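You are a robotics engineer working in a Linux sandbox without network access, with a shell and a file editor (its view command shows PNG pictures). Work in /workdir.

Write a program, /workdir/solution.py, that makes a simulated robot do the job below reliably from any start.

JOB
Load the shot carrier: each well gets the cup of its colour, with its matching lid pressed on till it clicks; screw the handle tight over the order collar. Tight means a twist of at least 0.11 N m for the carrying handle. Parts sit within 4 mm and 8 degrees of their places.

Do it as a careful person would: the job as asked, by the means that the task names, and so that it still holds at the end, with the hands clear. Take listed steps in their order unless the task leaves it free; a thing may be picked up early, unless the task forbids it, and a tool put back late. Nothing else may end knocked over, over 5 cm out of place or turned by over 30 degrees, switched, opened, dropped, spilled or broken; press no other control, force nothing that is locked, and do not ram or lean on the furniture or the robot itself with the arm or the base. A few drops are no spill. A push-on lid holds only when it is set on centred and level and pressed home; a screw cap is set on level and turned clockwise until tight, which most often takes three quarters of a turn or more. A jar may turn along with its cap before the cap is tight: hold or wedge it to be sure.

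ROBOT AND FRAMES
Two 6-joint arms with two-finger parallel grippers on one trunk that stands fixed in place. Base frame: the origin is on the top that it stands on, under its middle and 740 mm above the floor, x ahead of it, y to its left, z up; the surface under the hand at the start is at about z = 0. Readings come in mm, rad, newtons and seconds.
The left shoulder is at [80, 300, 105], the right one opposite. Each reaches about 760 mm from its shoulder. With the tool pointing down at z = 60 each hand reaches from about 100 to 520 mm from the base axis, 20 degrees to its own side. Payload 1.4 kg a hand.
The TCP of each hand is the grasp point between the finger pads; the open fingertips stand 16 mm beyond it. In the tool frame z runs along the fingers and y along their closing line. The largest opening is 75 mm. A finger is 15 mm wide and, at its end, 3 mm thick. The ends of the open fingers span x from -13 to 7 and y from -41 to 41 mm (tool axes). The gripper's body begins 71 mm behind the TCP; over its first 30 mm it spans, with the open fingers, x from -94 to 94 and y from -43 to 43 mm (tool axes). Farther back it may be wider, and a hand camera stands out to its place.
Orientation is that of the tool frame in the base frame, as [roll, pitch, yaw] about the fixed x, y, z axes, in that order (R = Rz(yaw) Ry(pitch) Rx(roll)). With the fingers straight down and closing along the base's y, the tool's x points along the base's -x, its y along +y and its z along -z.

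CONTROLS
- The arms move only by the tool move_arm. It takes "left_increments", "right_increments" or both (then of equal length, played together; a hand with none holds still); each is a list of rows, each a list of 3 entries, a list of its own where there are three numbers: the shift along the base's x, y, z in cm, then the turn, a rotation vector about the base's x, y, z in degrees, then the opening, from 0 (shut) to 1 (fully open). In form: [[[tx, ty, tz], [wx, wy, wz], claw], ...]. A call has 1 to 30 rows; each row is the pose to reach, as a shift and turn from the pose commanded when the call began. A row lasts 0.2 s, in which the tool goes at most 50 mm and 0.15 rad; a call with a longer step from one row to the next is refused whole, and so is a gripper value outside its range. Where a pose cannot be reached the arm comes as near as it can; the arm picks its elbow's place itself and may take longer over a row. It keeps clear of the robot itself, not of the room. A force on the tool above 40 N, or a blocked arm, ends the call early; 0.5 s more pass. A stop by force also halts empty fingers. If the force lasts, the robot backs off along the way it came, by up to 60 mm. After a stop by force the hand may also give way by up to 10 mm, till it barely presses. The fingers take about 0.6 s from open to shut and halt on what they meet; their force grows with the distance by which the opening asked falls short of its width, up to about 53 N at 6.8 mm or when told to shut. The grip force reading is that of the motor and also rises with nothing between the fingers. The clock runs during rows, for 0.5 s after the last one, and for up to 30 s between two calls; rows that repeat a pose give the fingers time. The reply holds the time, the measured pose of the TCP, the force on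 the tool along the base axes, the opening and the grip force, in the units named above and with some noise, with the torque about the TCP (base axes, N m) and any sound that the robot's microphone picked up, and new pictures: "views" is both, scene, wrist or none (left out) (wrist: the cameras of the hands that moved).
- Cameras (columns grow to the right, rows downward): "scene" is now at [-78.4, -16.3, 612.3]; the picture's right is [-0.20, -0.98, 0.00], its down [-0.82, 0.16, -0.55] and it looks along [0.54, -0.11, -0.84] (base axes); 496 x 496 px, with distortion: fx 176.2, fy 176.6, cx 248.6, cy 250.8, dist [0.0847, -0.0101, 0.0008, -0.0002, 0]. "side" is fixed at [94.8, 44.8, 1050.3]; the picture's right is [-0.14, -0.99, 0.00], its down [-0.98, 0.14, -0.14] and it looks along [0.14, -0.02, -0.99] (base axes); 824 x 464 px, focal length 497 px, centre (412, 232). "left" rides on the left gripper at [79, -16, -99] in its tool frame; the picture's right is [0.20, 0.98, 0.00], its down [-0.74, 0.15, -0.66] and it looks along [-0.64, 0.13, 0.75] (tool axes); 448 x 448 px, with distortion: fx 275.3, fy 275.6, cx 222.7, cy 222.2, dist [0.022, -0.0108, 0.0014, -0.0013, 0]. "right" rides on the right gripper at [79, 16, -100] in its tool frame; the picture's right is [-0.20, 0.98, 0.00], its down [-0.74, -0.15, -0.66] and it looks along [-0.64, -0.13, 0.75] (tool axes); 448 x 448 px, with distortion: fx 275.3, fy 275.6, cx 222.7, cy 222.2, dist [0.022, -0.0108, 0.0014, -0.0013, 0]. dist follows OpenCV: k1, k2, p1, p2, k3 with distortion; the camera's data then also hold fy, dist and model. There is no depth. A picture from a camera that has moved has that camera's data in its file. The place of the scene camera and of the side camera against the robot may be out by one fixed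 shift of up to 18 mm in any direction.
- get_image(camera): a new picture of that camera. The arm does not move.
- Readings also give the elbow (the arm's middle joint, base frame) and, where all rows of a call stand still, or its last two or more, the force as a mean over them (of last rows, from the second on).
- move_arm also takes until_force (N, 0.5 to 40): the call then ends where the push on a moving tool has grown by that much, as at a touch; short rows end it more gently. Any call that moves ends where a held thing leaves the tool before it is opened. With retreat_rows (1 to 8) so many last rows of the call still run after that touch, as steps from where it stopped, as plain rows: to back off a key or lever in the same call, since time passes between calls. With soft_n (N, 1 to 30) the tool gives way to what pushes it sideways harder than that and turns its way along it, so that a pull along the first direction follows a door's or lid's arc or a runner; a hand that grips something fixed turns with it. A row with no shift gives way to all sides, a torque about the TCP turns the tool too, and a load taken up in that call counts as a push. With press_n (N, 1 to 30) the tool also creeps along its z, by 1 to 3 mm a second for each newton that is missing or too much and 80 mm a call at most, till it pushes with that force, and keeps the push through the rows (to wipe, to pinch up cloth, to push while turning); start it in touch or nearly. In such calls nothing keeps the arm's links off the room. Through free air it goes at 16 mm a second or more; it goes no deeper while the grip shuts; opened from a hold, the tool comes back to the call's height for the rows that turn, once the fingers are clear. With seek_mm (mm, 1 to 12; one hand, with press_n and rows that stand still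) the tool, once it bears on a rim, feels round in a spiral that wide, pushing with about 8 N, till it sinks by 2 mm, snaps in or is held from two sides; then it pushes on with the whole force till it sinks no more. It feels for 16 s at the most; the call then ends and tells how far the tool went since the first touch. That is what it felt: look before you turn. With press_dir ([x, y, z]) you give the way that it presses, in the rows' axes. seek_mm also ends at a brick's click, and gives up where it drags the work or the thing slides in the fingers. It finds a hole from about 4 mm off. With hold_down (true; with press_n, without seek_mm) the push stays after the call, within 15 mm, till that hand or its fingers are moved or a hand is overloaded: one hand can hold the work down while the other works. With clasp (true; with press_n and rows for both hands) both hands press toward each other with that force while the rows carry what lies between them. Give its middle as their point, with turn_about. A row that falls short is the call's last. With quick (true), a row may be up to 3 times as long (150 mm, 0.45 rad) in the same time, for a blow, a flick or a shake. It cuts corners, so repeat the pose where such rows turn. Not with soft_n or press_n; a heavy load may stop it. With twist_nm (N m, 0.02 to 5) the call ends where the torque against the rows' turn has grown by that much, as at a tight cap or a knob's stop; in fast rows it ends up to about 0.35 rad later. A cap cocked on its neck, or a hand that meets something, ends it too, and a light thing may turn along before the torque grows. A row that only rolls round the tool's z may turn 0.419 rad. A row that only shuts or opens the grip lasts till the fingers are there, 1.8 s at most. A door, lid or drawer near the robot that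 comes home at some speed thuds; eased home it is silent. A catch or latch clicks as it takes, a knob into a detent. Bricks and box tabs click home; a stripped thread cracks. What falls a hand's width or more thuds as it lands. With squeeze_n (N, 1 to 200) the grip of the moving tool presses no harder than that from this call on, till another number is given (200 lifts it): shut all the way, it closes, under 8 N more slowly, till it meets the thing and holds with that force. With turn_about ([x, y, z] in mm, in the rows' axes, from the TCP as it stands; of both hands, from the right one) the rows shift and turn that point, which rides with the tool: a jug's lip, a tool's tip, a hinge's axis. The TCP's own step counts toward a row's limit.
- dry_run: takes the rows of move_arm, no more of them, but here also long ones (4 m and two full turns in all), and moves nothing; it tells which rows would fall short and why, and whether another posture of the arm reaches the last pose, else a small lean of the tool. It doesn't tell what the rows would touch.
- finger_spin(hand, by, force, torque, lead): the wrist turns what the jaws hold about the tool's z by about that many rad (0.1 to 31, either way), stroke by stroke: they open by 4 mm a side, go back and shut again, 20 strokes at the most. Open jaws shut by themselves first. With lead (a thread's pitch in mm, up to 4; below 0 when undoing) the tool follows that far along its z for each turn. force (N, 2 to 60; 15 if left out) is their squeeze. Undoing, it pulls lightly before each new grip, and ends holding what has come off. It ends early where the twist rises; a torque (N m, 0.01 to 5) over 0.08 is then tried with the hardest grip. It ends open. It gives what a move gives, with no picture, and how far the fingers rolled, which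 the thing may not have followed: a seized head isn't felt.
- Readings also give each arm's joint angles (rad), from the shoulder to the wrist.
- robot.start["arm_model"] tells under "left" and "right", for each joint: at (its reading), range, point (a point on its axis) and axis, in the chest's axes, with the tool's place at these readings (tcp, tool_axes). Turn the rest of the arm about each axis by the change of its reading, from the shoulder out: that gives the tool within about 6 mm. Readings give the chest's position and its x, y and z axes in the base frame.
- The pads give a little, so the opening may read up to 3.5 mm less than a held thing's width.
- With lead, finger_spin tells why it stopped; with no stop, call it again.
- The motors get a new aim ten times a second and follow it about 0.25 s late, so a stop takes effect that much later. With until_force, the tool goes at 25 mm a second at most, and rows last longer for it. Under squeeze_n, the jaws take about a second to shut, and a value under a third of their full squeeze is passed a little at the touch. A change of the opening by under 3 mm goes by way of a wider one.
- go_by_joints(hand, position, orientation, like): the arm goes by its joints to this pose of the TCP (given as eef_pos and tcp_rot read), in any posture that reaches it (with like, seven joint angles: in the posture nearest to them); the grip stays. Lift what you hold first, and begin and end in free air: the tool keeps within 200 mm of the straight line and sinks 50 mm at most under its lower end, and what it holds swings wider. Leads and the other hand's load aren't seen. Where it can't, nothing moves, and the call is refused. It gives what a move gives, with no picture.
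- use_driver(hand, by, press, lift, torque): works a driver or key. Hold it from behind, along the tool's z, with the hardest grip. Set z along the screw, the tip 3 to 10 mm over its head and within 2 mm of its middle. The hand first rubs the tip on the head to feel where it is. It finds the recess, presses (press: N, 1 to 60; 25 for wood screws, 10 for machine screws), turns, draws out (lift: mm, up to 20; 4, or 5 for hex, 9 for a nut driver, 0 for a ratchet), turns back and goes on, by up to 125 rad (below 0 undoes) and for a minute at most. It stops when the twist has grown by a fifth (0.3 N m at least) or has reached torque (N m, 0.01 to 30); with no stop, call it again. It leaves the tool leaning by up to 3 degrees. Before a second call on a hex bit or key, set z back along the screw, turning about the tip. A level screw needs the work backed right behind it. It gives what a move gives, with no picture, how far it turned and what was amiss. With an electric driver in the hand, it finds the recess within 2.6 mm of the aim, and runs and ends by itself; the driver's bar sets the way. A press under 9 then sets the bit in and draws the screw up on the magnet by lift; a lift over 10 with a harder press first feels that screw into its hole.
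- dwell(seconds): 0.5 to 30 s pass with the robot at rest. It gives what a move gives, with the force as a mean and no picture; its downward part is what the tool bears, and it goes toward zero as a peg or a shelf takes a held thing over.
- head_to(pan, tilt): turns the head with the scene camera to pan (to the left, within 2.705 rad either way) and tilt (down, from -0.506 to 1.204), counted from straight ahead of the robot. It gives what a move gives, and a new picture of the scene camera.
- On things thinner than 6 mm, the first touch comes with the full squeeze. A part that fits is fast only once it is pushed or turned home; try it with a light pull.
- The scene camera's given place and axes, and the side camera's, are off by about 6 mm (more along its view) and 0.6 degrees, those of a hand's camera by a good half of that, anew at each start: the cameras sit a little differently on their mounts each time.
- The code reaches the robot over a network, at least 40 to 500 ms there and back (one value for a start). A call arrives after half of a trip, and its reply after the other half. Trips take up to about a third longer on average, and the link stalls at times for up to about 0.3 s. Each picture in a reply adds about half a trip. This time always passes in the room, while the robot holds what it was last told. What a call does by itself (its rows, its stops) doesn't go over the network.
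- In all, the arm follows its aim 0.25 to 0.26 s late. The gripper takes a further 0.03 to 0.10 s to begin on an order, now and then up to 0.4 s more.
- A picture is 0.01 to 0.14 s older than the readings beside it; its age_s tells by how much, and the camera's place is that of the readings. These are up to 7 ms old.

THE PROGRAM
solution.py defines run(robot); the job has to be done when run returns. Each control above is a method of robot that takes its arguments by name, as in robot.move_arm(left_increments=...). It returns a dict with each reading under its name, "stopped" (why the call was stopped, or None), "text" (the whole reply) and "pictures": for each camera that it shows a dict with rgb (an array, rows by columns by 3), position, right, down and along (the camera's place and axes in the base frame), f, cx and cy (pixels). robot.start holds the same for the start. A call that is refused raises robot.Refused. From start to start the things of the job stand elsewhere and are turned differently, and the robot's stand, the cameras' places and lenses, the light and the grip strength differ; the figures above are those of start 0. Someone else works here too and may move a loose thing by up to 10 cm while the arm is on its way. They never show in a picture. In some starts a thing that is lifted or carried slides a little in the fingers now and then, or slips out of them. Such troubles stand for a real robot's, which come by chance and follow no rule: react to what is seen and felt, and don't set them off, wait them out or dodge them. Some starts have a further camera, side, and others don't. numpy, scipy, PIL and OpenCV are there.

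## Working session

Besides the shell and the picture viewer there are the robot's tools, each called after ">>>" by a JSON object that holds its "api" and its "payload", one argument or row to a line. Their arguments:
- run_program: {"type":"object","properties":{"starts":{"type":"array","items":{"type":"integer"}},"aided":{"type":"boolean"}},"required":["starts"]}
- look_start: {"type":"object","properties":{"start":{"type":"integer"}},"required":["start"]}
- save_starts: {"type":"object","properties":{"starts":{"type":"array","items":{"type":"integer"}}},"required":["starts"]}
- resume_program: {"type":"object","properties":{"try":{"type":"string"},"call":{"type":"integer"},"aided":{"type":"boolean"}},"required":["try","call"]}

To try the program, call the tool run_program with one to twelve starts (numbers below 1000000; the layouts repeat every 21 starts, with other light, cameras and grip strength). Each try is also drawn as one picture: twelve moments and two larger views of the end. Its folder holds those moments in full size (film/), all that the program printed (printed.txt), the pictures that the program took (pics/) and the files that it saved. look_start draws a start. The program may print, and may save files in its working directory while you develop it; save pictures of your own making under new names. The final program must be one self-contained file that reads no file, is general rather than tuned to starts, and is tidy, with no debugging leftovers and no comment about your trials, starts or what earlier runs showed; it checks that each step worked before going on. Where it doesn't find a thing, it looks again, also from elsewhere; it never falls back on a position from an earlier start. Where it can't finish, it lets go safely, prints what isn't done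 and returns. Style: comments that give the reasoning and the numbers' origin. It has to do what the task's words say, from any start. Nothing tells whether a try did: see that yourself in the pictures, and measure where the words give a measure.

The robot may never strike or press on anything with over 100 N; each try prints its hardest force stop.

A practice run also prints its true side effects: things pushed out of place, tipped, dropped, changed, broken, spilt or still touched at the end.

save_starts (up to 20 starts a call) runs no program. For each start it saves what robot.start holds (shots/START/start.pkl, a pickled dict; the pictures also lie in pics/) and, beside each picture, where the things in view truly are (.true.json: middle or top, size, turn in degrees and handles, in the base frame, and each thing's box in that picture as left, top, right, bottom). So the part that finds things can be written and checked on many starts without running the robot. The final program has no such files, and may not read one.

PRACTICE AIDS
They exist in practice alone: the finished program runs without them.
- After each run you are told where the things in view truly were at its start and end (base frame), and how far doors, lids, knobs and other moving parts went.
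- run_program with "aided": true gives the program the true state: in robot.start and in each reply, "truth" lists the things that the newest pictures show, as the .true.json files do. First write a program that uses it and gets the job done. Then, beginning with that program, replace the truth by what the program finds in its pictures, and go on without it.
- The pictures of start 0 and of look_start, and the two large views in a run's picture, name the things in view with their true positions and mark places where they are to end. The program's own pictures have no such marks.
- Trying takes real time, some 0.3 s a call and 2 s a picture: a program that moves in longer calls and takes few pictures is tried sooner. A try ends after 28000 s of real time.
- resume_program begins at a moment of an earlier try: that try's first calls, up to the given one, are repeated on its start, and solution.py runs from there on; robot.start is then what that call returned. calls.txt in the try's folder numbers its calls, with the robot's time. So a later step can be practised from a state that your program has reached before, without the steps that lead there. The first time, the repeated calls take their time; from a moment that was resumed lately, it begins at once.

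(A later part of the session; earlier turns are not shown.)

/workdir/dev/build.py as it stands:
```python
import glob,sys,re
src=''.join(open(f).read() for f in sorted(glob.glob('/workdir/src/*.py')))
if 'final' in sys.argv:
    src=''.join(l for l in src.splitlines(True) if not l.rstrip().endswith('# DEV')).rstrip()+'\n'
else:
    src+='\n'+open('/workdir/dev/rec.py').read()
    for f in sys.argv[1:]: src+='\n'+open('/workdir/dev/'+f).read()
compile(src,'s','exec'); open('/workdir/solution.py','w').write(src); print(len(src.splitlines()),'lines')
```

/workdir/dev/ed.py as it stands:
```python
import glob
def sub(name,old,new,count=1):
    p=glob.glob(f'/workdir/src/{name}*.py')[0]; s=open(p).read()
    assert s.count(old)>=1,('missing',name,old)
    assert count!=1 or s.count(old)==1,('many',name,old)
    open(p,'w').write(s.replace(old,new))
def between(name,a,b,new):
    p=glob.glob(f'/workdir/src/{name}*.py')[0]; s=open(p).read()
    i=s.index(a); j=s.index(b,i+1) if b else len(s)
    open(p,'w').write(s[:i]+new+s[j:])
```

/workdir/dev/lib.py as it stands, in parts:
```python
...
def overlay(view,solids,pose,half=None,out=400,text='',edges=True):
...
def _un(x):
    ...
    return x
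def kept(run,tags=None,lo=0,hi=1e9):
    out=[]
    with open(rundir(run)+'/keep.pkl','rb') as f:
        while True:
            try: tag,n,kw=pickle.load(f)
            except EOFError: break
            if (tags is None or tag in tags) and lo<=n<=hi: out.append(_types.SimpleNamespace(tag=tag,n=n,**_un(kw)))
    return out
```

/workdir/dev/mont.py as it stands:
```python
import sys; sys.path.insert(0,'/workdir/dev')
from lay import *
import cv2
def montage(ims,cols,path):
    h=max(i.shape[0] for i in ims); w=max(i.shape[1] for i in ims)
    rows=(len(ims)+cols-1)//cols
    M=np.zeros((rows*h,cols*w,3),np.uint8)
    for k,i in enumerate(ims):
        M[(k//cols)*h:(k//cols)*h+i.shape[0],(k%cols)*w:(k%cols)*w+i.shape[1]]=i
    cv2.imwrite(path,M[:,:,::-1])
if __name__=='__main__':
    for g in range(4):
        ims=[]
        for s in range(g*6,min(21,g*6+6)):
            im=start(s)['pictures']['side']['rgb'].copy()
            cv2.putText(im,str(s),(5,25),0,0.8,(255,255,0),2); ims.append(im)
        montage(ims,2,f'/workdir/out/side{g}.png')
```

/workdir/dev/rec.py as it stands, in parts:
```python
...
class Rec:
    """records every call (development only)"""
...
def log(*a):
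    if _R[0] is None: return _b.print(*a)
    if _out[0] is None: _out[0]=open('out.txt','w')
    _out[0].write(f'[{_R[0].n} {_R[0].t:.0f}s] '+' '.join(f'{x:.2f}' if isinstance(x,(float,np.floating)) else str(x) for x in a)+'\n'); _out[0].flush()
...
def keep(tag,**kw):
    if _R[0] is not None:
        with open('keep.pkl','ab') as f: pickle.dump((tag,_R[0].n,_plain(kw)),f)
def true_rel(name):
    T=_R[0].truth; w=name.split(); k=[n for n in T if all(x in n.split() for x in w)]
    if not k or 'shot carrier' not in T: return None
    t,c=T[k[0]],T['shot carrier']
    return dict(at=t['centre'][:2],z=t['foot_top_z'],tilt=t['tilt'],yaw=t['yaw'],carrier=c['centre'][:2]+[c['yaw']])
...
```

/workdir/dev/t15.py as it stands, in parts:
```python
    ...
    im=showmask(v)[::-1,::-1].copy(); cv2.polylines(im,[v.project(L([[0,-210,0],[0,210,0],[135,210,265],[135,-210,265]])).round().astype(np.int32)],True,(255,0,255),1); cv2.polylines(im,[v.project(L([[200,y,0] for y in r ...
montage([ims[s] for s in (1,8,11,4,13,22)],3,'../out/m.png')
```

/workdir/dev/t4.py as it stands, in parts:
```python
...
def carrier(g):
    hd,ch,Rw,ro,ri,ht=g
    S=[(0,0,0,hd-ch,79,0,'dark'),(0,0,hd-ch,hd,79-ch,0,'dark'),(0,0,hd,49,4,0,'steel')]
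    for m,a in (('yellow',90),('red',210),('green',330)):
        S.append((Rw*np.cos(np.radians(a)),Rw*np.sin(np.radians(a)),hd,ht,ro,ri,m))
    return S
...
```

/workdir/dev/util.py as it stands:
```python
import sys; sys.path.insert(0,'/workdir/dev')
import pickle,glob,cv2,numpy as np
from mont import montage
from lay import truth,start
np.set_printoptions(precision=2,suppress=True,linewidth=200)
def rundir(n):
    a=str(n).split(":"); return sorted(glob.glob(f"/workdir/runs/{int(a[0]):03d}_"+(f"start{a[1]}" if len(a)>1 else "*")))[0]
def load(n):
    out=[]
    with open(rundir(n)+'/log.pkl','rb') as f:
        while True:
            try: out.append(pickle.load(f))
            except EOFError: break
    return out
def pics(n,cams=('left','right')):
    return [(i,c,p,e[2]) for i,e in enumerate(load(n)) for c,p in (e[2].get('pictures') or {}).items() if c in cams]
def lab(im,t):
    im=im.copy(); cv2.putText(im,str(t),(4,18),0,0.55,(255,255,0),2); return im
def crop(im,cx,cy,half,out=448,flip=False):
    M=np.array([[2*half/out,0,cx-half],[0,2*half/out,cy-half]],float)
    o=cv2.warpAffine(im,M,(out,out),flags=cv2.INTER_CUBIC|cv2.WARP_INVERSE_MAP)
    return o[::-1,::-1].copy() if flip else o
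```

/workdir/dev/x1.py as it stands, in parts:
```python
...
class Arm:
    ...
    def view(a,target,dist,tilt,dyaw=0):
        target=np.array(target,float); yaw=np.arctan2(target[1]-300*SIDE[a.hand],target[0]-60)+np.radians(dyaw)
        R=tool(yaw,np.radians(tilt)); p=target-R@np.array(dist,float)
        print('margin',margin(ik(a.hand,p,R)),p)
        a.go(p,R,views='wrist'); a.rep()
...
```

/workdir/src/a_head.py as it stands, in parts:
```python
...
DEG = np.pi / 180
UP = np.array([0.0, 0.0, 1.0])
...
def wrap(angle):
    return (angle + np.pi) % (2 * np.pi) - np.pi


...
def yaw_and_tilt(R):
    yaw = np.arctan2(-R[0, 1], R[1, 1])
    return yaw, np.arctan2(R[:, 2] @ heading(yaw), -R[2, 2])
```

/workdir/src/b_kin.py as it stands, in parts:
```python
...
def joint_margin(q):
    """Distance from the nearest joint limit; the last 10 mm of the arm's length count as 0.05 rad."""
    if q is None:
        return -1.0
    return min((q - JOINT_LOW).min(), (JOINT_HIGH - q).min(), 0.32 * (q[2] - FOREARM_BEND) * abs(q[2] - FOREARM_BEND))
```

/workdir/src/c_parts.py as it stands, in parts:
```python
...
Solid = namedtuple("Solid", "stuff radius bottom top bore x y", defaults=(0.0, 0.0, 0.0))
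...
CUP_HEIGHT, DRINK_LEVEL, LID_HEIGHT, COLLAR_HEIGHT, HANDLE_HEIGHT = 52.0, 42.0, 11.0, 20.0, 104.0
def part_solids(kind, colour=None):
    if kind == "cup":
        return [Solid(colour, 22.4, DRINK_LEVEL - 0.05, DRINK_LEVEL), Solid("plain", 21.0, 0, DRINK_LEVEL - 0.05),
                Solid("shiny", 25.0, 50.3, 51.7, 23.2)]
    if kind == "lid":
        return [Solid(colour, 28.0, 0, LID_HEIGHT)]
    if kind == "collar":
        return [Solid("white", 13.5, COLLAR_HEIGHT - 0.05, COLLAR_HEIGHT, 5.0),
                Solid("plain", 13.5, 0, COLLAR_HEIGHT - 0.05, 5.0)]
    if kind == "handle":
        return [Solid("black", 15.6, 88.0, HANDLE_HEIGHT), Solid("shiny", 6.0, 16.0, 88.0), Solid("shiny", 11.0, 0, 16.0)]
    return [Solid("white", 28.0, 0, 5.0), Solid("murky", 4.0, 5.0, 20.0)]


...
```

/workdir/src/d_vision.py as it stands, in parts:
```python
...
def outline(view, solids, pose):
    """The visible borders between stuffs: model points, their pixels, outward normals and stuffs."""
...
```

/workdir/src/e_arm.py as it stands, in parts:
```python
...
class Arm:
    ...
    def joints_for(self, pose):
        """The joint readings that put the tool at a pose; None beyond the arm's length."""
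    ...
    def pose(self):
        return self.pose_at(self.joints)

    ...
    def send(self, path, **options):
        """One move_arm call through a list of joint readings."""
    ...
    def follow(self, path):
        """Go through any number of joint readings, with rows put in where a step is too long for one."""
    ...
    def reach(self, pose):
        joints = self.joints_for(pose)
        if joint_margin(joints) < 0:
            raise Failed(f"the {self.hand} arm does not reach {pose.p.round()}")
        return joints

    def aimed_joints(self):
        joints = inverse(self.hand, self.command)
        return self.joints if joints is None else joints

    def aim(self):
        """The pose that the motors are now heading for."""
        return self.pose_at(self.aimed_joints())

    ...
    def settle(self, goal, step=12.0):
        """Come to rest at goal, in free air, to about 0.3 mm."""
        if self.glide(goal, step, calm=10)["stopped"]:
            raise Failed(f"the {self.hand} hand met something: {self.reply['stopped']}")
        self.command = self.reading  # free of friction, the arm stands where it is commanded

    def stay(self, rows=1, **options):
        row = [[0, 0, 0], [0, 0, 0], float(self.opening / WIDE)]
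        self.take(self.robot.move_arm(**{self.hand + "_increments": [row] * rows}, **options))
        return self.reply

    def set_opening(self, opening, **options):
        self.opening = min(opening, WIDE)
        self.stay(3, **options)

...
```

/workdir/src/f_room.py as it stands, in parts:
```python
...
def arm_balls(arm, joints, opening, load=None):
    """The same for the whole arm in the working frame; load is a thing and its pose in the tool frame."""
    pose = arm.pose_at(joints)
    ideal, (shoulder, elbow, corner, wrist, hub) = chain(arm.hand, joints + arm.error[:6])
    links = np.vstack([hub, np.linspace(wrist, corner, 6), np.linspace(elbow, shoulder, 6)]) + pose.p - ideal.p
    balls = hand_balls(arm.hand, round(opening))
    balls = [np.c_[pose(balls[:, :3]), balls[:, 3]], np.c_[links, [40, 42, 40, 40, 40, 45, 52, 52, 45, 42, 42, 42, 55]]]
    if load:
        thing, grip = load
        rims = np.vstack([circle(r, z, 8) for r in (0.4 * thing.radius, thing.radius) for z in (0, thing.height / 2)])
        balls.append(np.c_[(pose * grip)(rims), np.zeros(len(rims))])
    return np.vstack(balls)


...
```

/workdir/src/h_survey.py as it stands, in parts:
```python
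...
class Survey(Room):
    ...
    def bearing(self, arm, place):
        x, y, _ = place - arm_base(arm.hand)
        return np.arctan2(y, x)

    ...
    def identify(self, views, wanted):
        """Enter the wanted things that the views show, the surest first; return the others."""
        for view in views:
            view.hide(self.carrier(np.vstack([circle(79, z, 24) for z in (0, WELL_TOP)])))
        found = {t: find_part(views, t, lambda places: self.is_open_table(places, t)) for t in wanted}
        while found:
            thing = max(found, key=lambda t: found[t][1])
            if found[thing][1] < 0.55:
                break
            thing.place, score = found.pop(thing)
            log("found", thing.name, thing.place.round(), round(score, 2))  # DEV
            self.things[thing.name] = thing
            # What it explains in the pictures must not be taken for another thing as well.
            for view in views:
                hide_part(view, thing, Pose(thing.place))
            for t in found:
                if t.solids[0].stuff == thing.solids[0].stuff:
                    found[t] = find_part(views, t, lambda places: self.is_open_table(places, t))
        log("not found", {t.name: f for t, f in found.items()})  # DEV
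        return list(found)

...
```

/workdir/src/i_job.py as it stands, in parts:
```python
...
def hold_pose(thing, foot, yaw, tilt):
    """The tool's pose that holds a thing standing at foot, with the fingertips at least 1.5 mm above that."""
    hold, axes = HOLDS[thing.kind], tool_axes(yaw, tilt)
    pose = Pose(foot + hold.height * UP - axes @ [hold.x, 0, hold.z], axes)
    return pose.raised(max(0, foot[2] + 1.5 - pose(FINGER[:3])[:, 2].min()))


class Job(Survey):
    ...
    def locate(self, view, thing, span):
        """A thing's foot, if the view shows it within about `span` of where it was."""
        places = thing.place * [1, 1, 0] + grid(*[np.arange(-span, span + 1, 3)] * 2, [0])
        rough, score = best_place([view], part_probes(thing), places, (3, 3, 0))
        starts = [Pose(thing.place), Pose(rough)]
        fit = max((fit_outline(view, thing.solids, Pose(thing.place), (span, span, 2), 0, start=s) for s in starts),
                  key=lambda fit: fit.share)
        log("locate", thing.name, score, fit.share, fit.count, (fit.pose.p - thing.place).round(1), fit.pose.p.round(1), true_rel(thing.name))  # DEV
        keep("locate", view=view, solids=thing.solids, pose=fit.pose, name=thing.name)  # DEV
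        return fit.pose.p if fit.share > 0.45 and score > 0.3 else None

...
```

```bash
cd /workdir/dev && cat > show.py <<'E'
from lib import *
# show.py run tags lo hi [full]
run=sys.argv[1]; tags=sys.argv[2].split(','); lo,hi=int(sys.argv[3]),int(sys.argv[4]); full='full' in sys.argv
K=kept(run,tags,lo,hi); 
if 'only' in sys.argv: K=[k for k in K if sys.argv[sys.argv.index('only')+1] in k.name]
ims=[]
for k in K[:12]:
    if full:
        im=k.view.rgb.clip(0,255).astype(np.uint8)
        for x,y in outline(k.view,k.solids,k.pose)[1]: im[int(round(y)),int(round(x))]=(0,255,255)
        ims.append(lab(im[::-1,::-1].copy(),f'{k.n} {k.name}'))
    else: ims.append(overlay(k.view,k.solids,k.pose,out=330,text=f'{k.n} {k.name}'))
montage(ims,min(len(ims),3 if full else 4),'../out/m.png'); print(len(K))
E
python3 show.py 11 locate,grip 0 999
```

```text
7
```

View /workdir/out/m.png

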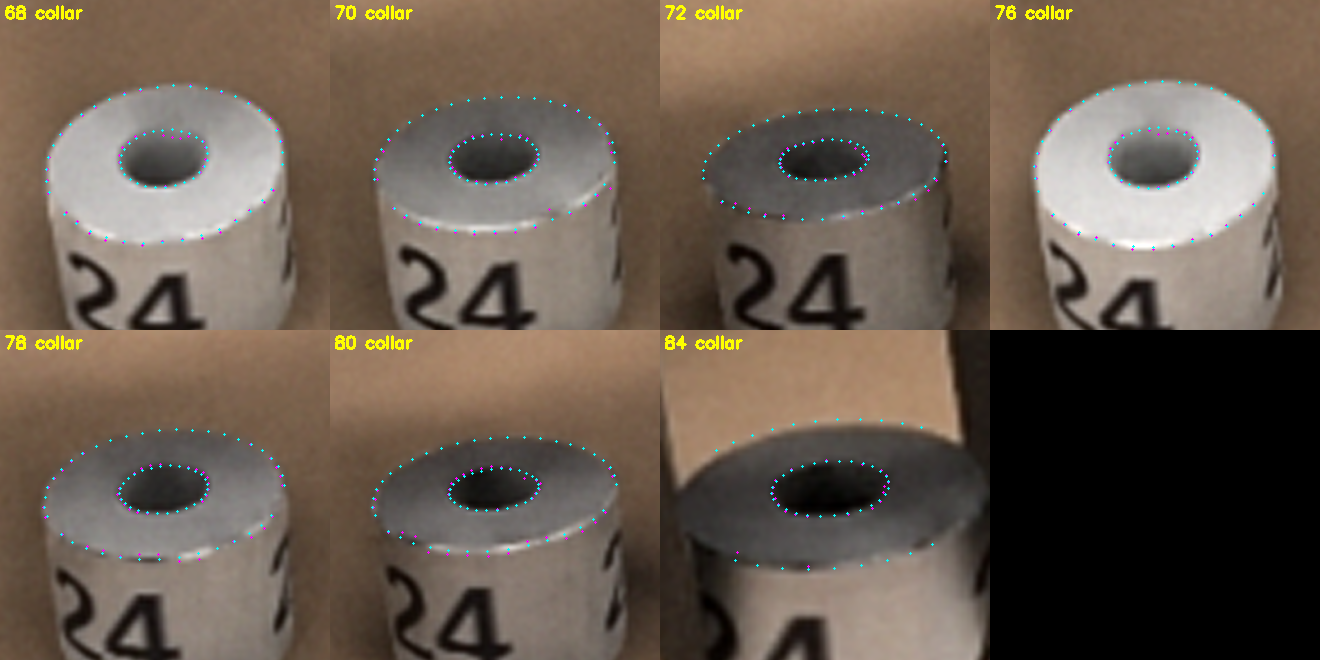

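```bash
cd /workdir/dev && python3 - <<'E'
from ed import *
sub('f_','balls.append(np.c_[(pose * grip)(rims), np.zeros(len(rims))])','balls.insert(0, np.c_[(pose * grip)(rims), np.zeros(len(rims))])')
between('c_','''        return [Solid("white", 13.5''','    if kind == "handle"','''        return [Solid("shiny", 13.7, 0, COLLAR_HEIGHT, 5.0), Solid("plain", 5.0, 0, COLLAR_HEIGHT - 0.05)]
''')
sub('i_',' and score > 0.3','')
sub('e_','''        self.command = self.reading  # free''','''        log("   settle", self.hand, (self.reading.p - self.command.p).round(1), (1000 * (self.joints - self.aimed_joints())).round())  # DEV
        self.command = self.reading  # free''')
sub('h_','t.solids[0].stuff == thing.solids[0].stuff','t.colour == thing.colour')
E
python3 build.py; cat > /workdir/dev/o <<'E'
#!/bin/bash
# o run[:start] [grep -v pattern]
r=${1%%:*}; s=${1#*:}; [ "$s" = "$1" ] && s='*'
for f in /workdir/runs/$(printf %03d $r)_start$s/out.txt; do echo "== $f"; sed "s/'//g; s/\.0\b//g; s/, carrier: .*//; s/  */ /g; s/\[ /[/g" $f | grep -Ev "${2:-XXXX}"; done
E
chmod +x o
```

```text
1238 lines
```

>>> {"api": "run_program", "payload": {
  "starts": [3],
  "aided": true
}}

```text
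start 3: the program ran to its end; ended at 700 s after 276 calls; force stops 0; side effects: shot handle is still touched; picture: runs/012_start3/film.png
truly, at the start (base frame, mm): shot carrier middle [286.0, -36.0, 25.0], turned -88.0 degrees; green shot cup middle [149.0, -158.0, 26.0], turned 46.0 degrees; yellow shot cup middle [348.0, 106.0, 26.0], turned -14.0 degrees; red shot cup middle [184.0, 196.0, 26.0], turned -65.0 degrees; order collar middle [480.0, -283.0, 10.0], turned 122.0 degrees; green shot lid middle [423.0, -110.0, 6.0], turned 126.0 degrees; yellow shot lid middle [203.0, 106.0, 6.0], turned -135.0 degrees; red shot lid middle [300.0, -191.0, 6.0], turned -25.0 degrees; carrying handle middle [129.0, 9.0, 52.0], turned 97.0 degrees; blue shot cup middle [370.0, 280.0, 26.0], turned -90.0 degrees; blue shot lid middle [350.0, -280.0, 6.0], turned -90.0 degrees; leaflet middle [598.0, 15.0, 133.0], turned -93.0 degrees
truly, at the end (base frame, mm): shot carrier middle [286.0, -36.0, 25.0], turned -89.0 degrees; green shot cup middle [261.0, -79.0, 42.0], turned 67.0 degrees; yellow shot cup middle [335.0, -36.0, 42.0], turned -27.0 degrees; red shot cup middle [259.0, 6.0, 42.0], turned -83.0 degrees; order collar middle [286.0, -36.0, 26.0], turned 158.0 degrees; green shot lid middle [261.0, -79.0, 66.0], turned 36.0 degrees; yellow shot lid middle [335.0, -36.0, 66.0], turned -115.0 degrees; red shot lid middle [259.0, 6.0, 66.0], turned 25.0 degrees; carrying handle middle [286.0, -36.0, 92.0], turned 70.0 degrees; blue shot cup middle [370.0, 280.0, 26.0], turned -90.0 degrees; blue shot lid middle [350.0, -280.0, 6.0], turned -90.0 degrees; leaflet middle [598.0, 15.0, 133.0], turned -93.0 degrees
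```

```bash
cd /workdir/dev && ./o 12 "found|calibration view" | cut -c1-150 | head -150
```

```text
== /workdir/runs/012_start3/out.txt
[7 20s] settle left [-0.8 0.5 -0.2] [0. -2. 4. -0. -2. -2.]
[10 28s] settle left [0.7 -0.4 -0.4] [1. 4. -4. 1. 5. 2.]
[13 35s] settle left [0.1 -0. -0.9] [-3. 3. -1. 1. -5. -3.]
[16 43s] settle left [-0.8 -0.2 0.5] [1. -0. -3. 4. -1. 6.]
[19 52s] settle left [0.3 0.3 0. ] [-4. -1. 2. -2. -5. -3.]
[22 58s] settle left [0.7 0.3 1.1] [-3. 3. -8. 6. -3. 1.]
[25 66s] settle left [-1.3 0.3 -0.9] [3. -3. 8. -2. 1. -2.]
[26 67s] calibrated left [0.8 1.2 0.6 1.5 0.8 1.6 1. ] [0.12 0.02 0.34 0.13 -0.75 -0.12 0.66 -0.45 0.92 0.66 0.59 0.25 0.56 0.9 0.18]
[37 93s] settle right [-0.4 -0.5 -1.2] [-2. 2. 2. 1. -3. 1.]
[40 101s] settle right [0.9 0.8 1.6] [0. -0. -7. 1. 0. -3.]
[43 108s] settle right [-0.5 -0.6 -0.6] [-3. 2. 0. 4. -4. -1.]
[46 117s] settle right [0.8 0.9 0.2] [11. 2. -0. -5. 13. 9.]
[49 126s] settle right [-0.3 -0.9 -0.8] [-1. -5. 8. -5. -2. -4.]
[52 133s] settle right [-0.7 -0. 0.7] [-0. -4. 2. -1. -3. -1.]
[55 141s] settle right [0.1 0.7 0.1] [4. 3. -4. 1. 5. 3.]
[56 142s] calibrated right [0.6 1.4 1.1 1.3 1.1 2.3 0.8] [-0.01 0.08 0.2 -0.34 0.58 1.63 -0.2 -0.52 0.19 0.24 0.32 -0.37 0.54 -0.34 0.07]
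[65 160s] plan collar 26.99 right 25.00 2.12 51.00 39.06
[67 172s] settle right [-0.4 -0.9 -0.5] [-3. -3. 7. -6. -2. 1.]
[68 173s] locate collar 0.95 0.94 84 [1.4 3.7 0.5] [483.5 -280.7 0.5] {at: [480, -283], z: [0, 20], tilt: 0, yaw: 122
[69 176s] settle right [1. -0.2 1. ] [-0. 0. -4. 1. 1. -1.]
[70 177s] locate collar 0.83 0.97 84 [-0. -0. 0.1] [483.5 -280.7 0.7] {at: [480, -283], z: [0, 20], tilt: 0, yaw: 122
[71 180s] settle right [-1. 0.6 -0.6] [1. -1. 4. -1. -2. -0.]
[72 181s] locate collar 0.25 0.86 75 [0.6 -0.9 -0.3] [484. -281.6 0.3] {at: [480, -283], z: [0, 20], tilt: 0, yaw: 122
[72 181s] grasp miss [1.55 -1.54 0.31]
[73 185s] settle right [-0.2 -0.3 0.3] [0. 2. -6. 8. 2. -1.]
[74 187s] gripped 26.70 22.40
[76 190s] grip collar 26.70 1.00 57 [0.2 -0.4 -0.5] [0.6 -1.1 -0.2] {at: [479, -284], z: [35, 55], tilt: 0, yaw: 122
[76 190s] line up 53.00 [-190.7 250.7 -19.6]
[79 202s] settle right [-0.3 -0.9 -0.8] [-2. -1. 4. -1. -2. -0.]
[80 203s] grip collar 26.70 0.98 56 [0.1 -0.1 -0.1] [0.3 0.4 -0.1] {at: [285, -37], z: [68, 89], tilt: 1, yaw: 158
[80 203s] carrier 0.98 387 [-0.4 0.3 0.1] [0.1 -0.1 -0.1]
[80 203s] line up 37.00 [-0.1 1.2 -52.1]
[81 206s] settle right [0.2 0.8 -0.6] [-0. 2. 1. -4. -4. -2.]
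[82 208s] grip collar 26.70 1.00 57 [0.1 0. -0.1] [-0.1 -0. 0.1] {at: [285, -35], z: [52, 73], tilt: 1, yaw: 159
[82 208s] carrier 0.97 384 [0.3 -0.2 0.4] [0.1 0. -0.1]
[82 208s] line up 37.00 [0.3 -1.1 -36.2]
[83 211s] settle right [0.1 -0.5 0.4] [0. -1. -1. 2. 3. 0.]
[84 212s] grip collar 26.70 0.98 56 [-0.1 0. 0.2] [-0. -0.1 0. ] {at: [285, -36], z: [54, 74], tilt: 1, yaw: 158
[84 212s] carrier 0.97 382 [-0.1 -0.2 0.2] [0.1 -0. 0. ]
[84 212s] line up 37.00 [-0.4 0.2 -37.6]
[85 216s] lowered to 25.00 [0.7 0.9 26.4] [-0.7, -0.7, 0.4] {at: [286, -35], z: [43, 63], tilt: 1, yaw: 158
[86 222s] lowered to -2 [1.1 0.7 -0.2] [-0.1, 0.6, 1.2] {at: [286, -35], z: [16, 36], tilt: 1, yaw: 158
[88 227s] let go collar {at: [286, -35], z: [16, 36], tilt: 0, yaw: 158
[89 230s] settle right [0.2 1. 0.2] [2. 3. -5. 1. 1. -2.]
[90 231s] carrier 0.94 454 [0.1 0.3 0.4] [0.1 -0.1 -0. ]
[90 231s] plan green cup 13.22 right 10.00 27.84 74.00 47.23
[92 239s] settle right [1.1 -0.8 -0.6] [-6. -1. 3. -2. 3. 1.]
[93 240s] locate green cup 1.06 0.83 140 [0.5 -1.6 0. ] [154.5 -152.1 0. ] {at: [149, -158], z: [0, 52], tilt: 0, yaw: 46
[94 243s] settle right [0. 0.9 1.1] [3. -2. -4. 1. -0. -1.]
[95 244s] locate green cup 0.96 0.81 136 [0.1 0.1 -0.5] [154.6 -152. -0.5] {at: [149, -158], z: [0, 52], tilt: 0, yaw: 46
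[96 248s] settle right [-0.7 -0.6 -0.3] [-1. -3. 3. 1. -2. 1.]
[97 248s] locate green cup 0.84 0.69 117 [0.6 0.1 -0. ] [155.1 -151.9 -0.5] {at: [149, -158], z: [0, 52], tilt: 0, yaw: 46
[97 248s] grasp miss [1.25 0.7 0.25]
[98 252s] settle right [-0.5 -0.1 0.5] [3. 0. -2. 4. 2. 3.]
[99 255s] gripped 46.70 16.90
[101 258s] grip green cup 46.70 0.67 72 [-1.9 -0.1 1.6] [-0.2 -1. 0. ] {at: [150, -159], z: [35, 87], tilt: 0, yaw: 46
[101 258s] line up 36.00 [109.4 76.6 -17.5]
[103 266s] settle right [0.4 -0.7 -2.1] [-2. 3. 5. -4. 0. -3.]
[104 267s] grip green cup 46.70 0.67 72 [-0.9 -0.2 0.7] [0. -0.5 -0. ] {at: [259, -83], z: [51, 105], tilt: 2, yaw: 65
[104 267s] carrier 0.87 231 [0.4 -0.6 0.1] [0.1 -0.3 0.1]
[104 267s] line up 20.00 [-0.7 -0.4 -33.5]
[105 270s] settle right [-0. 0.6 2.1] [0. -0. -8. 7. -2. 1.]
[106 271s] grip green cup 46.70 0.69 73 [1.2 0.8 -1.2] [-0.6 0.4 0.1] {at: [259, -83], z: [40, 93], tilt: 2, yaw: 65
[106 271s] carrier 0.87 219 [-0.4 0.6 0.2] [0.2 -0.4 0.2]
[106 271s] line up 20.00 [1.3 0.2 -23. ]
[107 274s] settle right [-0.4 -0.4 -1.5] [-1. -0. 6. -5. -1. -1.]
[108 275s] grip green cup 46.70 0.48 50 [1.6 -0.5 -2.1] [0.6 0.2 -0.1] {at: [259, -82], z: [35, 89], tilt: 2, yaw: 65
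[108 275s] carrier 0.83 186 [0.5 -0.4 0.1] [-0. -0.1 -0. ]
[108 275s] line up 20.00 [1. 0.1 -18.4]
[109 279s] settle right [1. 0.9 0.2] [0. 5. -6. 1. 1. -0.]
[110 280s] grip green cup 46.70 0.68 72 [-0. -0.1 0.1] [0.1 0. -0. ] {at: [261, -81], z: [37, 91], tilt: 2, yaw: 65
[110 280s] carrier 0.87 228 [0.1 -0.2 0.2] [0.1 -0.2 -0.2]
[111 284s] lowered to 8.00 [1. 0.7 8.2] [1.5, 1.6, -0.2] {at: [261, -82], z: [25, 79], tilt: 1, yaw: 65
[112 287s] lowered to -2 [0.9 0.8 -0.8] [-0.2, 0.1, -0.2] {at: [262, -81], z: [17, 70], tilt: 1, yaw: 65
[114 291s] let go green cup {at: [262, -81], z: [16, 68], tilt: 0, yaw: 65
[115 294s] settle right [-0.7 0.3 -0.1] [1. -5. 5. -4. -2. 0.]
[116 295s] carrier 0.82 499 [-0.8 0.2 -0. ] [0.4 0.1 0.4]
[116 295s] plan yellow cup 13.72 right 20.00 53.93 74.00 43.58
[118 304s] settle right [0.2 -0.8 0. ] [1. -2. 3. -0. 6. 2.]
[119 304s] locate yellow cup 0.96 0.76 127 [-1.1 0.6 1.9] [356.8 109.5 1.9] {at: [348, 106], z: [0, 52], tilt: 0, yaw: -14
[120 308s] settle right [-0. 0. 1.4] [-1. -0. -5. 5. -4. 3.]
[121 309s] locate yellow cup 0.88 0.68 117 [0. 0.6 -0.8] [356.8 110.1 1.1] {at: [348, 106], z: [0, 52], tilt: 0, yaw: -14
[122 312s] settle right [-0.9 -0. -1.9] [2. -1. 9. -7. 1. -2.]
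[123 313s] locate yellow cup 0.68 0.66 113 [-0. 0.3 -0. ] [356.8 110.4 1.1] {at: [348, 106], z: [0, 52], tilt: 0, yaw: -14
[123 313s] grasp miss [0.92 0.23 1.92]
[124 316s] settle right [1.2 -0.2 -0.4] [-1. -2. 6. -8. 2. -1.]
[125 320s] gripped 47.00 16.00
[127 323s] grip yellow cup 47.00 0.55 61 [-4. -1. 5.6] [1.8 -0.9 -0.7] {at: [348, 106], z: [42, 94], tilt: 0, yaw: -14
[127 323s] line up 36.00 [-19.1 -146.2 -24.8]
[129 330s] settle right [-1.6 0.6 0.9] [3. 3. -8. 12. -3. -2.]
[130 331s] grip yellow cup 47.00 0.64 71 [-1.4 0.7 1.4] [-1.7 -1.5 0.6] {at: [330, -39], z: [54, 108], tilt: 2, yaw: -25
[130 331s] carrier 0.86 307 [-0. 1. 0.2] [0.4 -0.1 -0.2]
[130 331s] line up 20.00 [0.9 -1.2 -35.6]
[131 334s] settle right [-0.4 -0.9 -2.1] [-2. -0. 8. -6. -0. 4.]
[132 335s] grip yellow cup 47.00 0.62 69 [0.3 -0.2 -0.4] [-0.1 0. 0. ] {at: [330, -40], z: [36, 91], tilt: 2, yaw: -25
[132 335s] carrier 0.83 280 [0.3 -0.5 0.2] [0.5 -0.2 -0.1]
[132 335s] line up 20.00 [0.9 0.8 -18.1]
[133 338s] settle right [1.3 -0.5 1.1] [-2. 1. -6. 4. 3. -3.]
[134 339s] grip yellow cup 47.00 0.60 66 [0.5 -0.3 -0.6] [0.3 0.1 -0.1] {at: [332, -40], z: [40, 94], tilt: 2, yaw: -25
[134 339s] carrier 0.84 293 [0.2 0.2 0. ] [0.4 -0.3 -0.1]
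[134 339s] line up 20.00 [-1.1 1.4 -21.8]
[135 343s] settle right [-0.5 0.7 0.7] [1. -3. 1. -2. -2. 1.]
[136 344s] grip yellow cup 47.00 0.61 67 [-0.7 0.4 0.8] [-0.4 -0. 0.1] {at: [331, -38], z: [39, 93], tilt: 2, yaw: -25
[136 344s] carrier 0.83 301 [-0.4 0.3 0.2] [0.4 -0.2 0.1]
[137 348s] lowered to 8.00 [2.4 2.1 11.3] [1.4, 0.9, 1.4] {at: [333, -38], z: [28, 85], tilt: 5, yaw: -25
[138 351s] lowered to -2 [4.5 3.9 -0.7] [0.8, 1.1, 0.1] {at: [335, -35], z: [17, 72], tilt: 3, yaw: -26
[140 355s] let go yellow cup {at: [335, -35], z: [16, 68], tilt: 0, yaw: -26
[141 358s] settle right [0.5 0.7 0.6] [0. 1. -3. -0. -1. -2.]
[142 359s] carrier 0.80 411 [0.1 -0.5 0.1] [0.3 -0.2 -0.1]
[142 359s] plan red cup 14.64 right 25.00 74.90 74.00 56.39
[144 368s] settle right [0.4 -0.9 0.6] [-1. -5. 6. -1. 3. 4.]
[145 369s] locate red cup 0.85 0.70 118 [-0.8 3.3 2.1] [193.9 202.3 2.1] {at: [184, 196], z: [0, 52], tilt: 0, yaw: -65
[146 372s] settle right [-0.8 0.5 0. ] [2. -1. 3. -4. 0. 2.]
[147 373s] locate red cup 0.74 0.73 123 [-0.3 -0.1 0.1] [193.6 202.2 2.2] {at: [184, 196], z: [0, 52], tilt: 0, yaw: -65
[148 377s] settle right [0.8 0.5 0.6] [-2. 4. -9. 6. -4. -4.]
[149 378s] locate red cup 0.59 0.70 118 [0.4 -0.4 0.3] [194. 201.9 2.5] {at: [184, 196], z: [0, 52], tilt: 0, yaw: -65
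[149 378s] grasp miss [-0.36 -0.83 -0.26]
[150 381s] settle right [0.1 0.1 1.3] [0. -1. -2. 2. 1. 3.]
[151 384s] gripped 47.00 16.30
[153 387s] grip red cup 47.00 0.70 76 [-3.8 0. 3.2] [-0.5 -1.6 0.2] {at: [184, 193], z: [30, 83], tilt: 1, yaw: -65
[153 387s] line up 36.00 [72. -192.3 -15.9]
[155 396s] settle right [-0.1 -1.4 -3.7] [-2. 4. 9. -5. -2. -6.]
[156 397s] grip red cup 47.00 0.70 76 [-1.8 -0.5 1.6] [0.4 -0.3 -0.2] {at: [256, 2], z: [49, 103], tilt: 2, yaw: -83
[156 397s] carrier 0.78 409 [-0.2 -0.2 0.7] [0.4 0.1 -0. ]
[156 397s] line up 20.00 [-1.6 -0.2 -30.5]
[157 400s] settle right [-0.5 -0.9 0.5] [-0. -1. -1. 6. 0. 1.]
[158 401s] grip red cup 47.00 0.71 77 [-1.1 -0.2 1.1] [0.1 -0.3 -0.1] {at: [255, 0], z: [39, 93], tilt: 2, yaw: -84
[158 401s] carrier 0.72 373 [0. 0.5 0.5] [0.7 0.2 0.2]
[158 401s] line up 20.00 [-0.5 0.1 -20.1]
[159 405s] lowered to 8.00 [0.9 3. 11.4] [-1.8, -1.5, -1] {at: [255, 3], z: [30, 85], tilt: 3, yaw: -83
[160 408s] lowered to -2 [4. 7.6 1.7] [-1.8, -2.5, -1.7] {at: [259, 7], z: [19, 77], tilt: 5, yaw: -83
[162 412s] let go red cup {at: [259, 6], z: [16, 68], tilt: 0, yaw: -82
[163 415s] settle right [1. 1.7 0.7] [0. 3. -5. -2. 1. 3.]
[164 416s] carrier 0.75 529 [-0.5 -0.3 0.6] [0.2 -0.1 -0.3]
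[164 416s] plan green lid 21.87 right 15.00 77.56 75.00 -12.68
[166 425s] settle right [-0.6 0.8 1. ] [1. -5. 4. -3. -3. 0.]
[167 426s] locate green lid 1.07 0.95 74 [1.7 2.4 -1.9] [428.7 -106.1 -1.9] {at: [423, -110], z: [0, 11], tilt: 0, yaw: 126
[168 430s] settle right [-0. -1. -0.8] [-3. 1. 2. -1. -1. -1.]
[169 431s] locate green lid 1.07 0.96 74 [0.1 -0.5 0.3] [428.7 -106.5 -1.6] {at: [423, -110], z: [0, 11], tilt: 0, yaw: 126
[170 434s] settle right [0.7 0.5 1. ] [1. 1. -5. 3. 1. 2.]
[171 435s] locate green lid 1.05 0.91 70 [-0.1 0.8 0.3] [428.6 -105.8 -1.3] {at: [423, -110], z: [0, 11], tilt: 0, yaw: 126
[171 435s] grasp miss [-0.52 -0.02 -0.6 ]
[172 438s] gripped 54.80 28.30
[174 440s] grip green lid 54.80 1.00 50 [0.1 -0.4 -0.4] [0.3 0.3 -0.1] {at: [422, -111], z: [34, 45], tilt: 0, yaw: 127
[174 440s] line up 29 [-160.9 31.6 26.1]
[177 454s] settle right [-1. -0. -0.5] [4. 0. 1. 1. 3. 0.]
[178 455s] grip green lid 54.80 0.75 38 [-0.2 -0.1 0.7] [-0.2 -1.1 0.1] {at: [259, -79], z: [89, 100], tilt: 0, yaw: 37
[178 455s] carrier 0.75 471 [0.4 -0.2 0.1] [0.1 0.1 0.2]
[178 455s] line up 13 [1.2 -0.3 -27.9]
```

```bash
cd /workdir/dev && ./o 12 "found|calibration view|settle|carrier|locate" | cut -c1-170 | sed -n '/plan green lid/,$p' | grep -Ev "line up|grasp" ; python3 show.py 12 locate,grip 92 158 only cup
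```

```text
[164 416s] plan green lid 21.87 right 15.00 77.56 75.00 -12.68
[172 438s] gripped 54.80 28.30
[174 440s] grip green lid 54.80 1.00 50 [0.1 -0.4 -0.4] [0.3 0.3 -0.1] {at: [422, -111], z: [34, 45], tilt: 0, yaw: 127
[178 455s] grip green lid 54.80 0.75 38 [-0.2 -0.1 0.7] [-0.2 -1.1 0.1] {at: [259, -79], z: [89, 100], tilt: 0, yaw: 37
[180 460s] grip green lid 54.80 1.00 50 [0.2 0. -0.6] [0.2 1.2 -0.1] {at: [261, -79], z: [72, 84], tilt: 1, yaw: 36
[181 463s] lowered to 2 [0.8 0.3 3.6] [-1.3, 0.3, -1.2] {at: [261, -79], z: [63, 75], tilt: 1, yaw: 36
[182 466s] lowered to -3 [1.2 0.9 0.9] [0.8, 1.3, 2.5] {at: [261, -78], z: [61, 73], tilt: 1, yaw: 37
[183 469s] lowered to -8 [1.5 1.4 0.5] [-0.3, 0.4, 4] {at: [262, -78], z: [60, 73], tilt: 2, yaw: 36
[184 472s] lowered to -14 [1.7 1.6 0.1] [1.1, -1.1, 9.2] {at: [263, -78], z: [60, 73], tilt: 2, yaw: 36
[185 475s] ! move_arm {heard: snap}
[185 475s] lowered to -20 [1.6 0.6 -1. ] [-1.1, -0.7, 11.1] {at: [262, -79], z: [59, 72], tilt: 1, yaw: 37
[186 478s] lowered to -27 [1.7 0.3 -1.2] [-0.6, 1.3, 16.4] {at: [262, -79], z: [59, 72], tilt: 2, yaw: 37
[189 483s] let go green lid {at: [261, -79], z: [60, 71], tilt: 0, yaw: 37
[191 487s] plan yellow lid 18.94 right 15.00 89.60 75.00 73.58
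[196 501s] plan yellow lid 18.79 right 15.00 51.99 75.00 73.58
[205 523s] gripped 54.50 28.20
[207 526s] grip yellow lid 54.50 1.00 50 [0.5 -0.4 -1.4] [-0. 0.7 0. ] {at: [275, 110], z: [33, 45], tilt: 1, yaw: -135
[210 536s] grip yellow lid 54.50 0.76 38 [-0.1 -0.1 0.5] [0. -0.8 -0. ] {at: [335, -36], z: [85, 97], tilt: 0, yaw: -114
[212 541s] grip yellow lid 54.50 1.00 50 [0.2 0. -0.6] [0.1 1.1 -0. ] {at: [334, -35], z: [74, 85], tilt: 0, yaw: -113
[214 545s] grip yellow lid 54.50 1.00 50 [0.1 -0. -0.1] [-0.1 0. 0. ] {at: [335, -36], z: [74, 86], tilt: 1, yaw: -113
[215 549s] lowered to 2 [0.1 0.2 1.4] [0.2, 0.6, -0.1] {at: [335, -35], z: [62, 74], tilt: 1, yaw: -113
[216 552s] lowered to -3 [0.6 0.9 0.7] [-1.4, -0.4, 1.1] {at: [336, -34], z: [61, 74], tilt: 2, yaw: -114
[217 554s] lowered to -8 [0.4 1. 0.1] [0, -2.2, 3.1] {at: [336, -34], z: [60, 73], tilt: 2, yaw: -113
[218 557s] lowered to -14 [0.9 0.9 -0.3] [-1.7, -0.1, 6.5] {at: [336, -34], z: [60, 74], tilt: 3, yaw: -114
[219 560s] lowered to -20 [1.1 1.4 -0.5] [3.8, 3.7, 10.4] {at: [336, -34], z: [60, 73], tilt: 3, yaw: -114
[220 563s] ! move_arm {heard: snap}
[220 563s] lowered to -27 [0.5 1.9 -1.8] [-3.7, -2.7, 10.3] {at: [336, -33], z: [60, 71], tilt: 0, yaw: -114
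[223 568s] let go yellow lid {at: [335, -35], z: [60, 71], tilt: 0, yaw: -115
[225 573s] plan red lid 18.75 right 15.00 24.71 75.00 76.37
[234 596s] gripped 54.50 27.70
[236 599s] grip red lid 54.50 1.00 51 [1.1 -0.4 -1.6] [0.1 1.3 -0. ] {at: [297, -193], z: [34, 46], tilt: 1, yaw: -25
[239 609s] grip red lid 54.50 0.77 40 [-0.4 -0. 0.8] [0.2 -1. -0. ] {at: [258, 6], z: [87, 99], tilt: 1, yaw: 26
[241 614s] grip red lid 54.50 1.00 51 [0.4 0.1 -0.7] [0.1 0.9 -0. ] {at: [259, 4], z: [74, 85], tilt: 0, yaw: 26
[243 618s] grip red lid 54.50 1.00 51 [0. -0. 0.] [-0. -0.1 0. ] {at: [259, 6], z: [70, 82], tilt: 1, yaw: 26
[244 621s] lowered to 2 [-0.9 1. 4.2] [0, 0.3, -0.3] {at: [259, 7], z: [63, 76], tilt: 1, yaw: 26
[245 624s] lowered to -3 [0. 1.2 1.7] [-1.7, -0.1, 0.2] {at: [259, 8], z: [61, 74], tilt: 2, yaw: 26
[246 627s] lowered to -8 [0.1 1.1 1.4] [-1, -0.4, 2.4] {at: [260, 8], z: [60, 74], tilt: 2, yaw: 26
[247 630s] lowered to -14 [-0.1 1.4 0.6] [0.7, 1.8, 7] {at: [260, 8], z: [60, 73], tilt: 2, yaw: 26
[248 633s] ! move_arm {heard: snap}
[248 633s] lowered to -20 [-0.8 1.8 -0.9] [0.5, 0.6, 8.5] {at: [259, 8], z: [60, 72], tilt: 1, yaw: 26
[249 636s] lowered to -27 [-0.5 1.8 -1.1] [-1.8, -3.9, 8.8] {at: [260, 8], z: [60, 71], tilt: 0, yaw: 26
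[252 641s] let go red lid {at: [259, 6], z: [60, 71], tilt: 0, yaw: 26
[254 645s] plan handle 10.00 right 15.00 76.47 56.00 49.11
[263 668s] gripped 30.70 45.80
[265 671s] grip handle 30.70 0.77 85 [-0.3 -0.1 1.1] [-0.5 0.6 0.1] {at: [129, 10], z: [37, 141], tilt: 0, yaw: 97
[268 680s] grip handle 30.70 0.91 102 [-0.4 0.2 0.6] [-0.1 0. 0. ] {at: [283, -35], z: [70, 174], tilt: 1, yaw: 70
[270 684s] grip handle 30.70 0.85 94 [0.8 -0.1 -0.7] [0.1 0.2 -0. ] {at: [284, -38], z: [56, 160], tilt: 1, yaw: 70
[272 688s] grip handle 30.70 0.92 101 [-0.5 -0. 0.4] [0. -0.1 -0. ] {at: [285, -37], z: [55, 160], tilt: 1, yaw: 70
[274 692s] grip handle 30.70 0.95 106 [0.3 0. -0.2] [-0. 0.1 0. ] {at: [283, -37], z: [55, 160], tilt: 1, yaw: 70
[275 696s] lowered to 5 [0.3 0.4 5.5] [-1, -1, -2.3] {at: [284, -37], z: [44, 149], tilt: 1, yaw: 70
[276 699s] lowered to -2 [2.1 2.1 0.8] [1.3, 0.7, 0.4] {at: [286, -36], z: [40, 144], tilt: 0, yaw: 70
22
```

View /workdir/out/m.png

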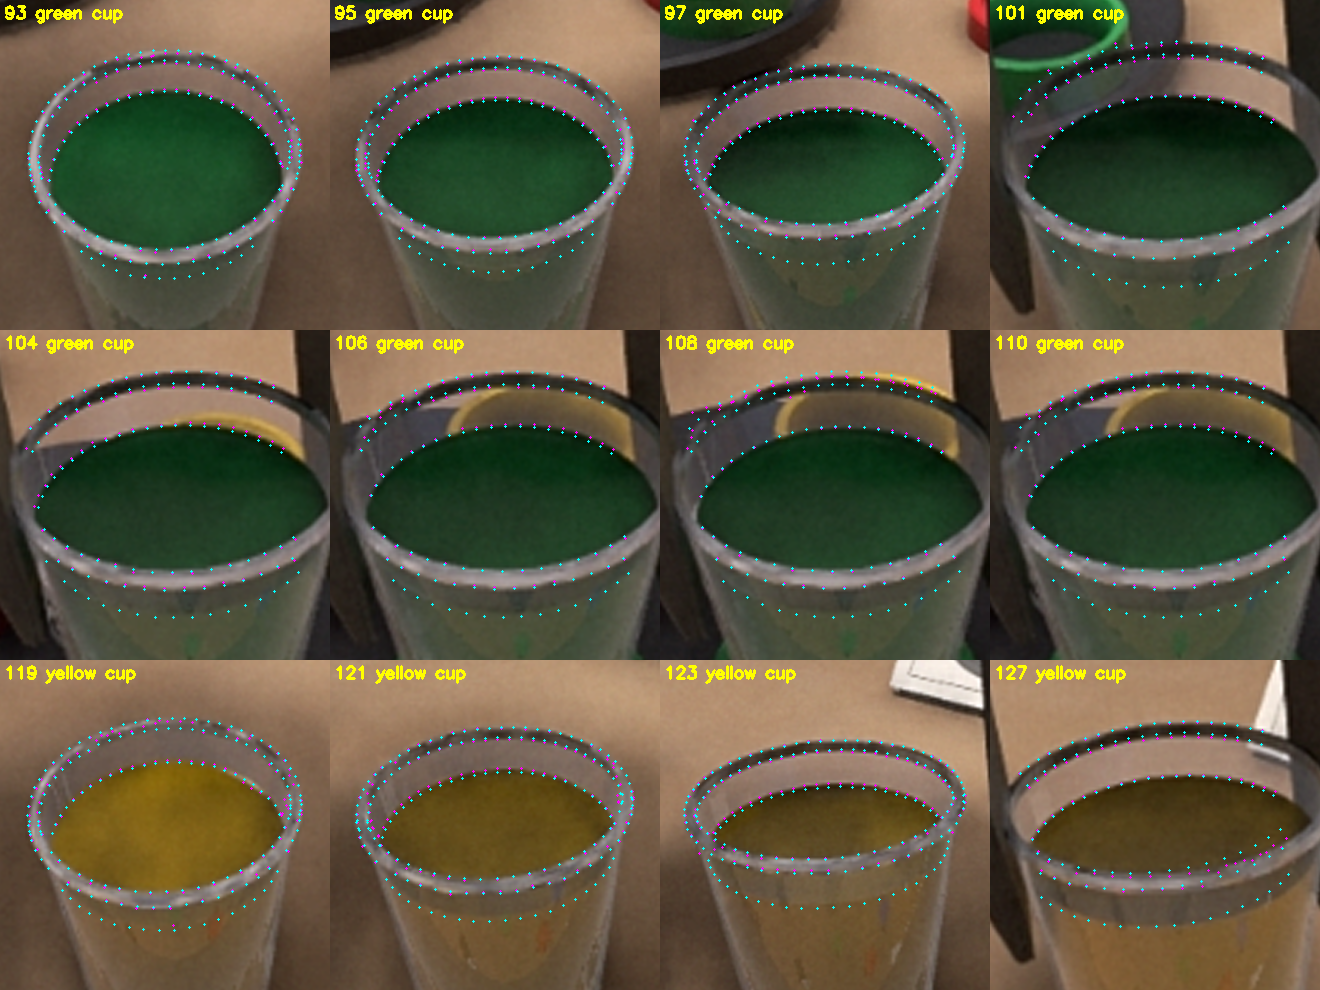

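```bash
cd /workdir/dev && cat > embed.py <<'E'
# embed.py run tag : writes state.py that restores the job
import sys,pickle,base64
from util import rundir
with open(rundir(sys.argv[1])+'/keep.pkl','rb') as f:
    while True:
        tag,n,kw=pickle.load(f)
        if tag==sys.argv[2] and (len(sys.argv)<4 or n>=int(sys.argv[3])): break
kw.pop('views',None)
src=open('lib.py').read(); un=src[src.index('def _un'):src.index('def kept')]
open('state.py','w').write(un+f'''
def restore(robot):
    import base64
    S=_types.SimpleNamespace(**_un(pickle.loads(base64.b64decode({base64.b64encode(pickle.dumps(kw))!r}))))
    robot=Rec(robot); S.job.robot=robot
    for a in S.job.arms.values():
        a.robot=robot
        if a.held: a.held=S.job.things[a.held.name]
    return S
''')
print('resume at call',n)
E
python3 embed.py 12 handle; tail -2 ../runs/012_start3/calls.txt | cut -c1-200
cat > x5.py <<'E'
def run(robot):
    S=restore(robot); job=S.job; arm=job.arms[S.hand]; th=arm.held
    yaw,tilt=yaw_and_tilt(arm.pose.R); b=job.bearing(arm,job.carrier.p)
    foot=job.carrier.p+40*UP
    def at(y,dz=0): return hold_pose(th,foot+dz*UP,y,tilt)
    log([int(joint_margin(arm.joints_for(at(b+t*DEG)))*100) for t in range(-120,121,15)])
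    def rep(tag):
        m=arm.reply[arm.hand+'_wrist_torque']; arm.stay(3,views='wrist'); r=arm.reply; y=yaw_and_tilt(arm.pose.R)[0]
        t=true_rel('handle')
        log(tag,'yaw',y/DEG,'lag',wrap(y-yaw_and_tilt(arm.aim().R)[0])/DEG,(arm.pose.p-at(y).p).round(1),'Tz',m[2],r[arm.hand+'_wrist_torque'][2],'F',r[arm.hand+'_force'],'w',arm.width,t['z'],t['tilt'],t['yaw'],t['carrier'])
    for k in range(12):
        while yaw>b-60*DEG:
            arm.send([arm.reach(at(yaw-i*5*DEG,-4)) for i in range(1,10)]); yaw-=45*DEG; rep(k)
            if abs(true_rel('handle')['carrier'][2]+89)>20 or arm.reply['stopped']: return
        arm.set_opening(50); rep('open')
        arm.follow([arm.reach(at(y)) for y in np.linspace(yaw,b+70*DEG,22)]); yaw=b+70*DEG
        arm.settle(at(yaw)); arm.set_opening(0); rep('shut')
E
python3 build.py state.py x5.py
```

```text
resume at call 276
275 696.4 s move_arm
276 699.4 s move_arm
1277 lines
```

>>> {"api": "resume_program", "payload": {
  "try": "012_start3",
  "call": 276,
  "aided": true
}}

```text
start 3: the program ran to its end; ended at 927 s after 99 calls; force stops 0; side effects: shot handle is still touched; picture: runs/013_start3/film.png
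truly, at the start (base frame, mm): shot carrier middle [286.0, -36.0, 25.0], turned -88.0 degrees; green shot cup middle [149.0, -158.0, 26.0], turned 46.0 degrees; yellow shot cup middle [348.0, 106.0, 26.0], turned -14.0 degrees; red shot cup middle [184.0, 196.0, 26.0], turned -65.0 degrees; order collar middle [480.0, -283.0, 10.0], turned 122.0 degrees; green shot lid middle [423.0, -110.0, 6.0], turned 126.0 degrees; yellow shot lid middle [203.0, 106.0, 6.0], turned -135.0 degrees; red shot lid middle [300.0, -191.0, 6.0], turned -25.0 degrees; carrying handle middle [129.0, 9.0, 52.0], turned 97.0 degrees; blue shot cup middle [370.0, 280.0, 26.0], turned -90.0 degrees; blue shot lid middle [350.0, -280.0, 6.0], turned -90.0 degrees; leaflet middle [598.0, 15.0, 133.0], turned -93.0 degrees
truly, at the end (base frame, mm): shot carrier middle [285.0, -36.0, 25.0], turned -110.0 degrees; green shot cup middle [246.0, -68.0, 42.0], turned 46.0 degrees; yellow shot cup middle [331.0, -53.0, 42.0], turned -49.0 degrees; red shot cup middle [275.0, 12.0, 42.0], turned -104.0 degrees; order collar middle [285.0, -36.0, 26.0], turned 136.0 degrees; green shot lid middle [246.0, -68.0, 66.0], turned 15.0 degrees; yellow shot lid middle [331.0, -53.0, 66.0], turned -136.0 degrees; red shot lid middle [275.0, 12.0, 66.0], turned 4.0 degrees; carrying handle middle [285.0, -36.0, 88.0], turned 28.0 degrees; blue shot cup middle [370.0, 280.0, 26.0], turned -90.0 degrees; blue shot lid middle [350.0, -280.0, 6.0], turned -90.0 degrees; leaflet middle [598.0, 15.0, 133.0], turned -93.0 degrees
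```

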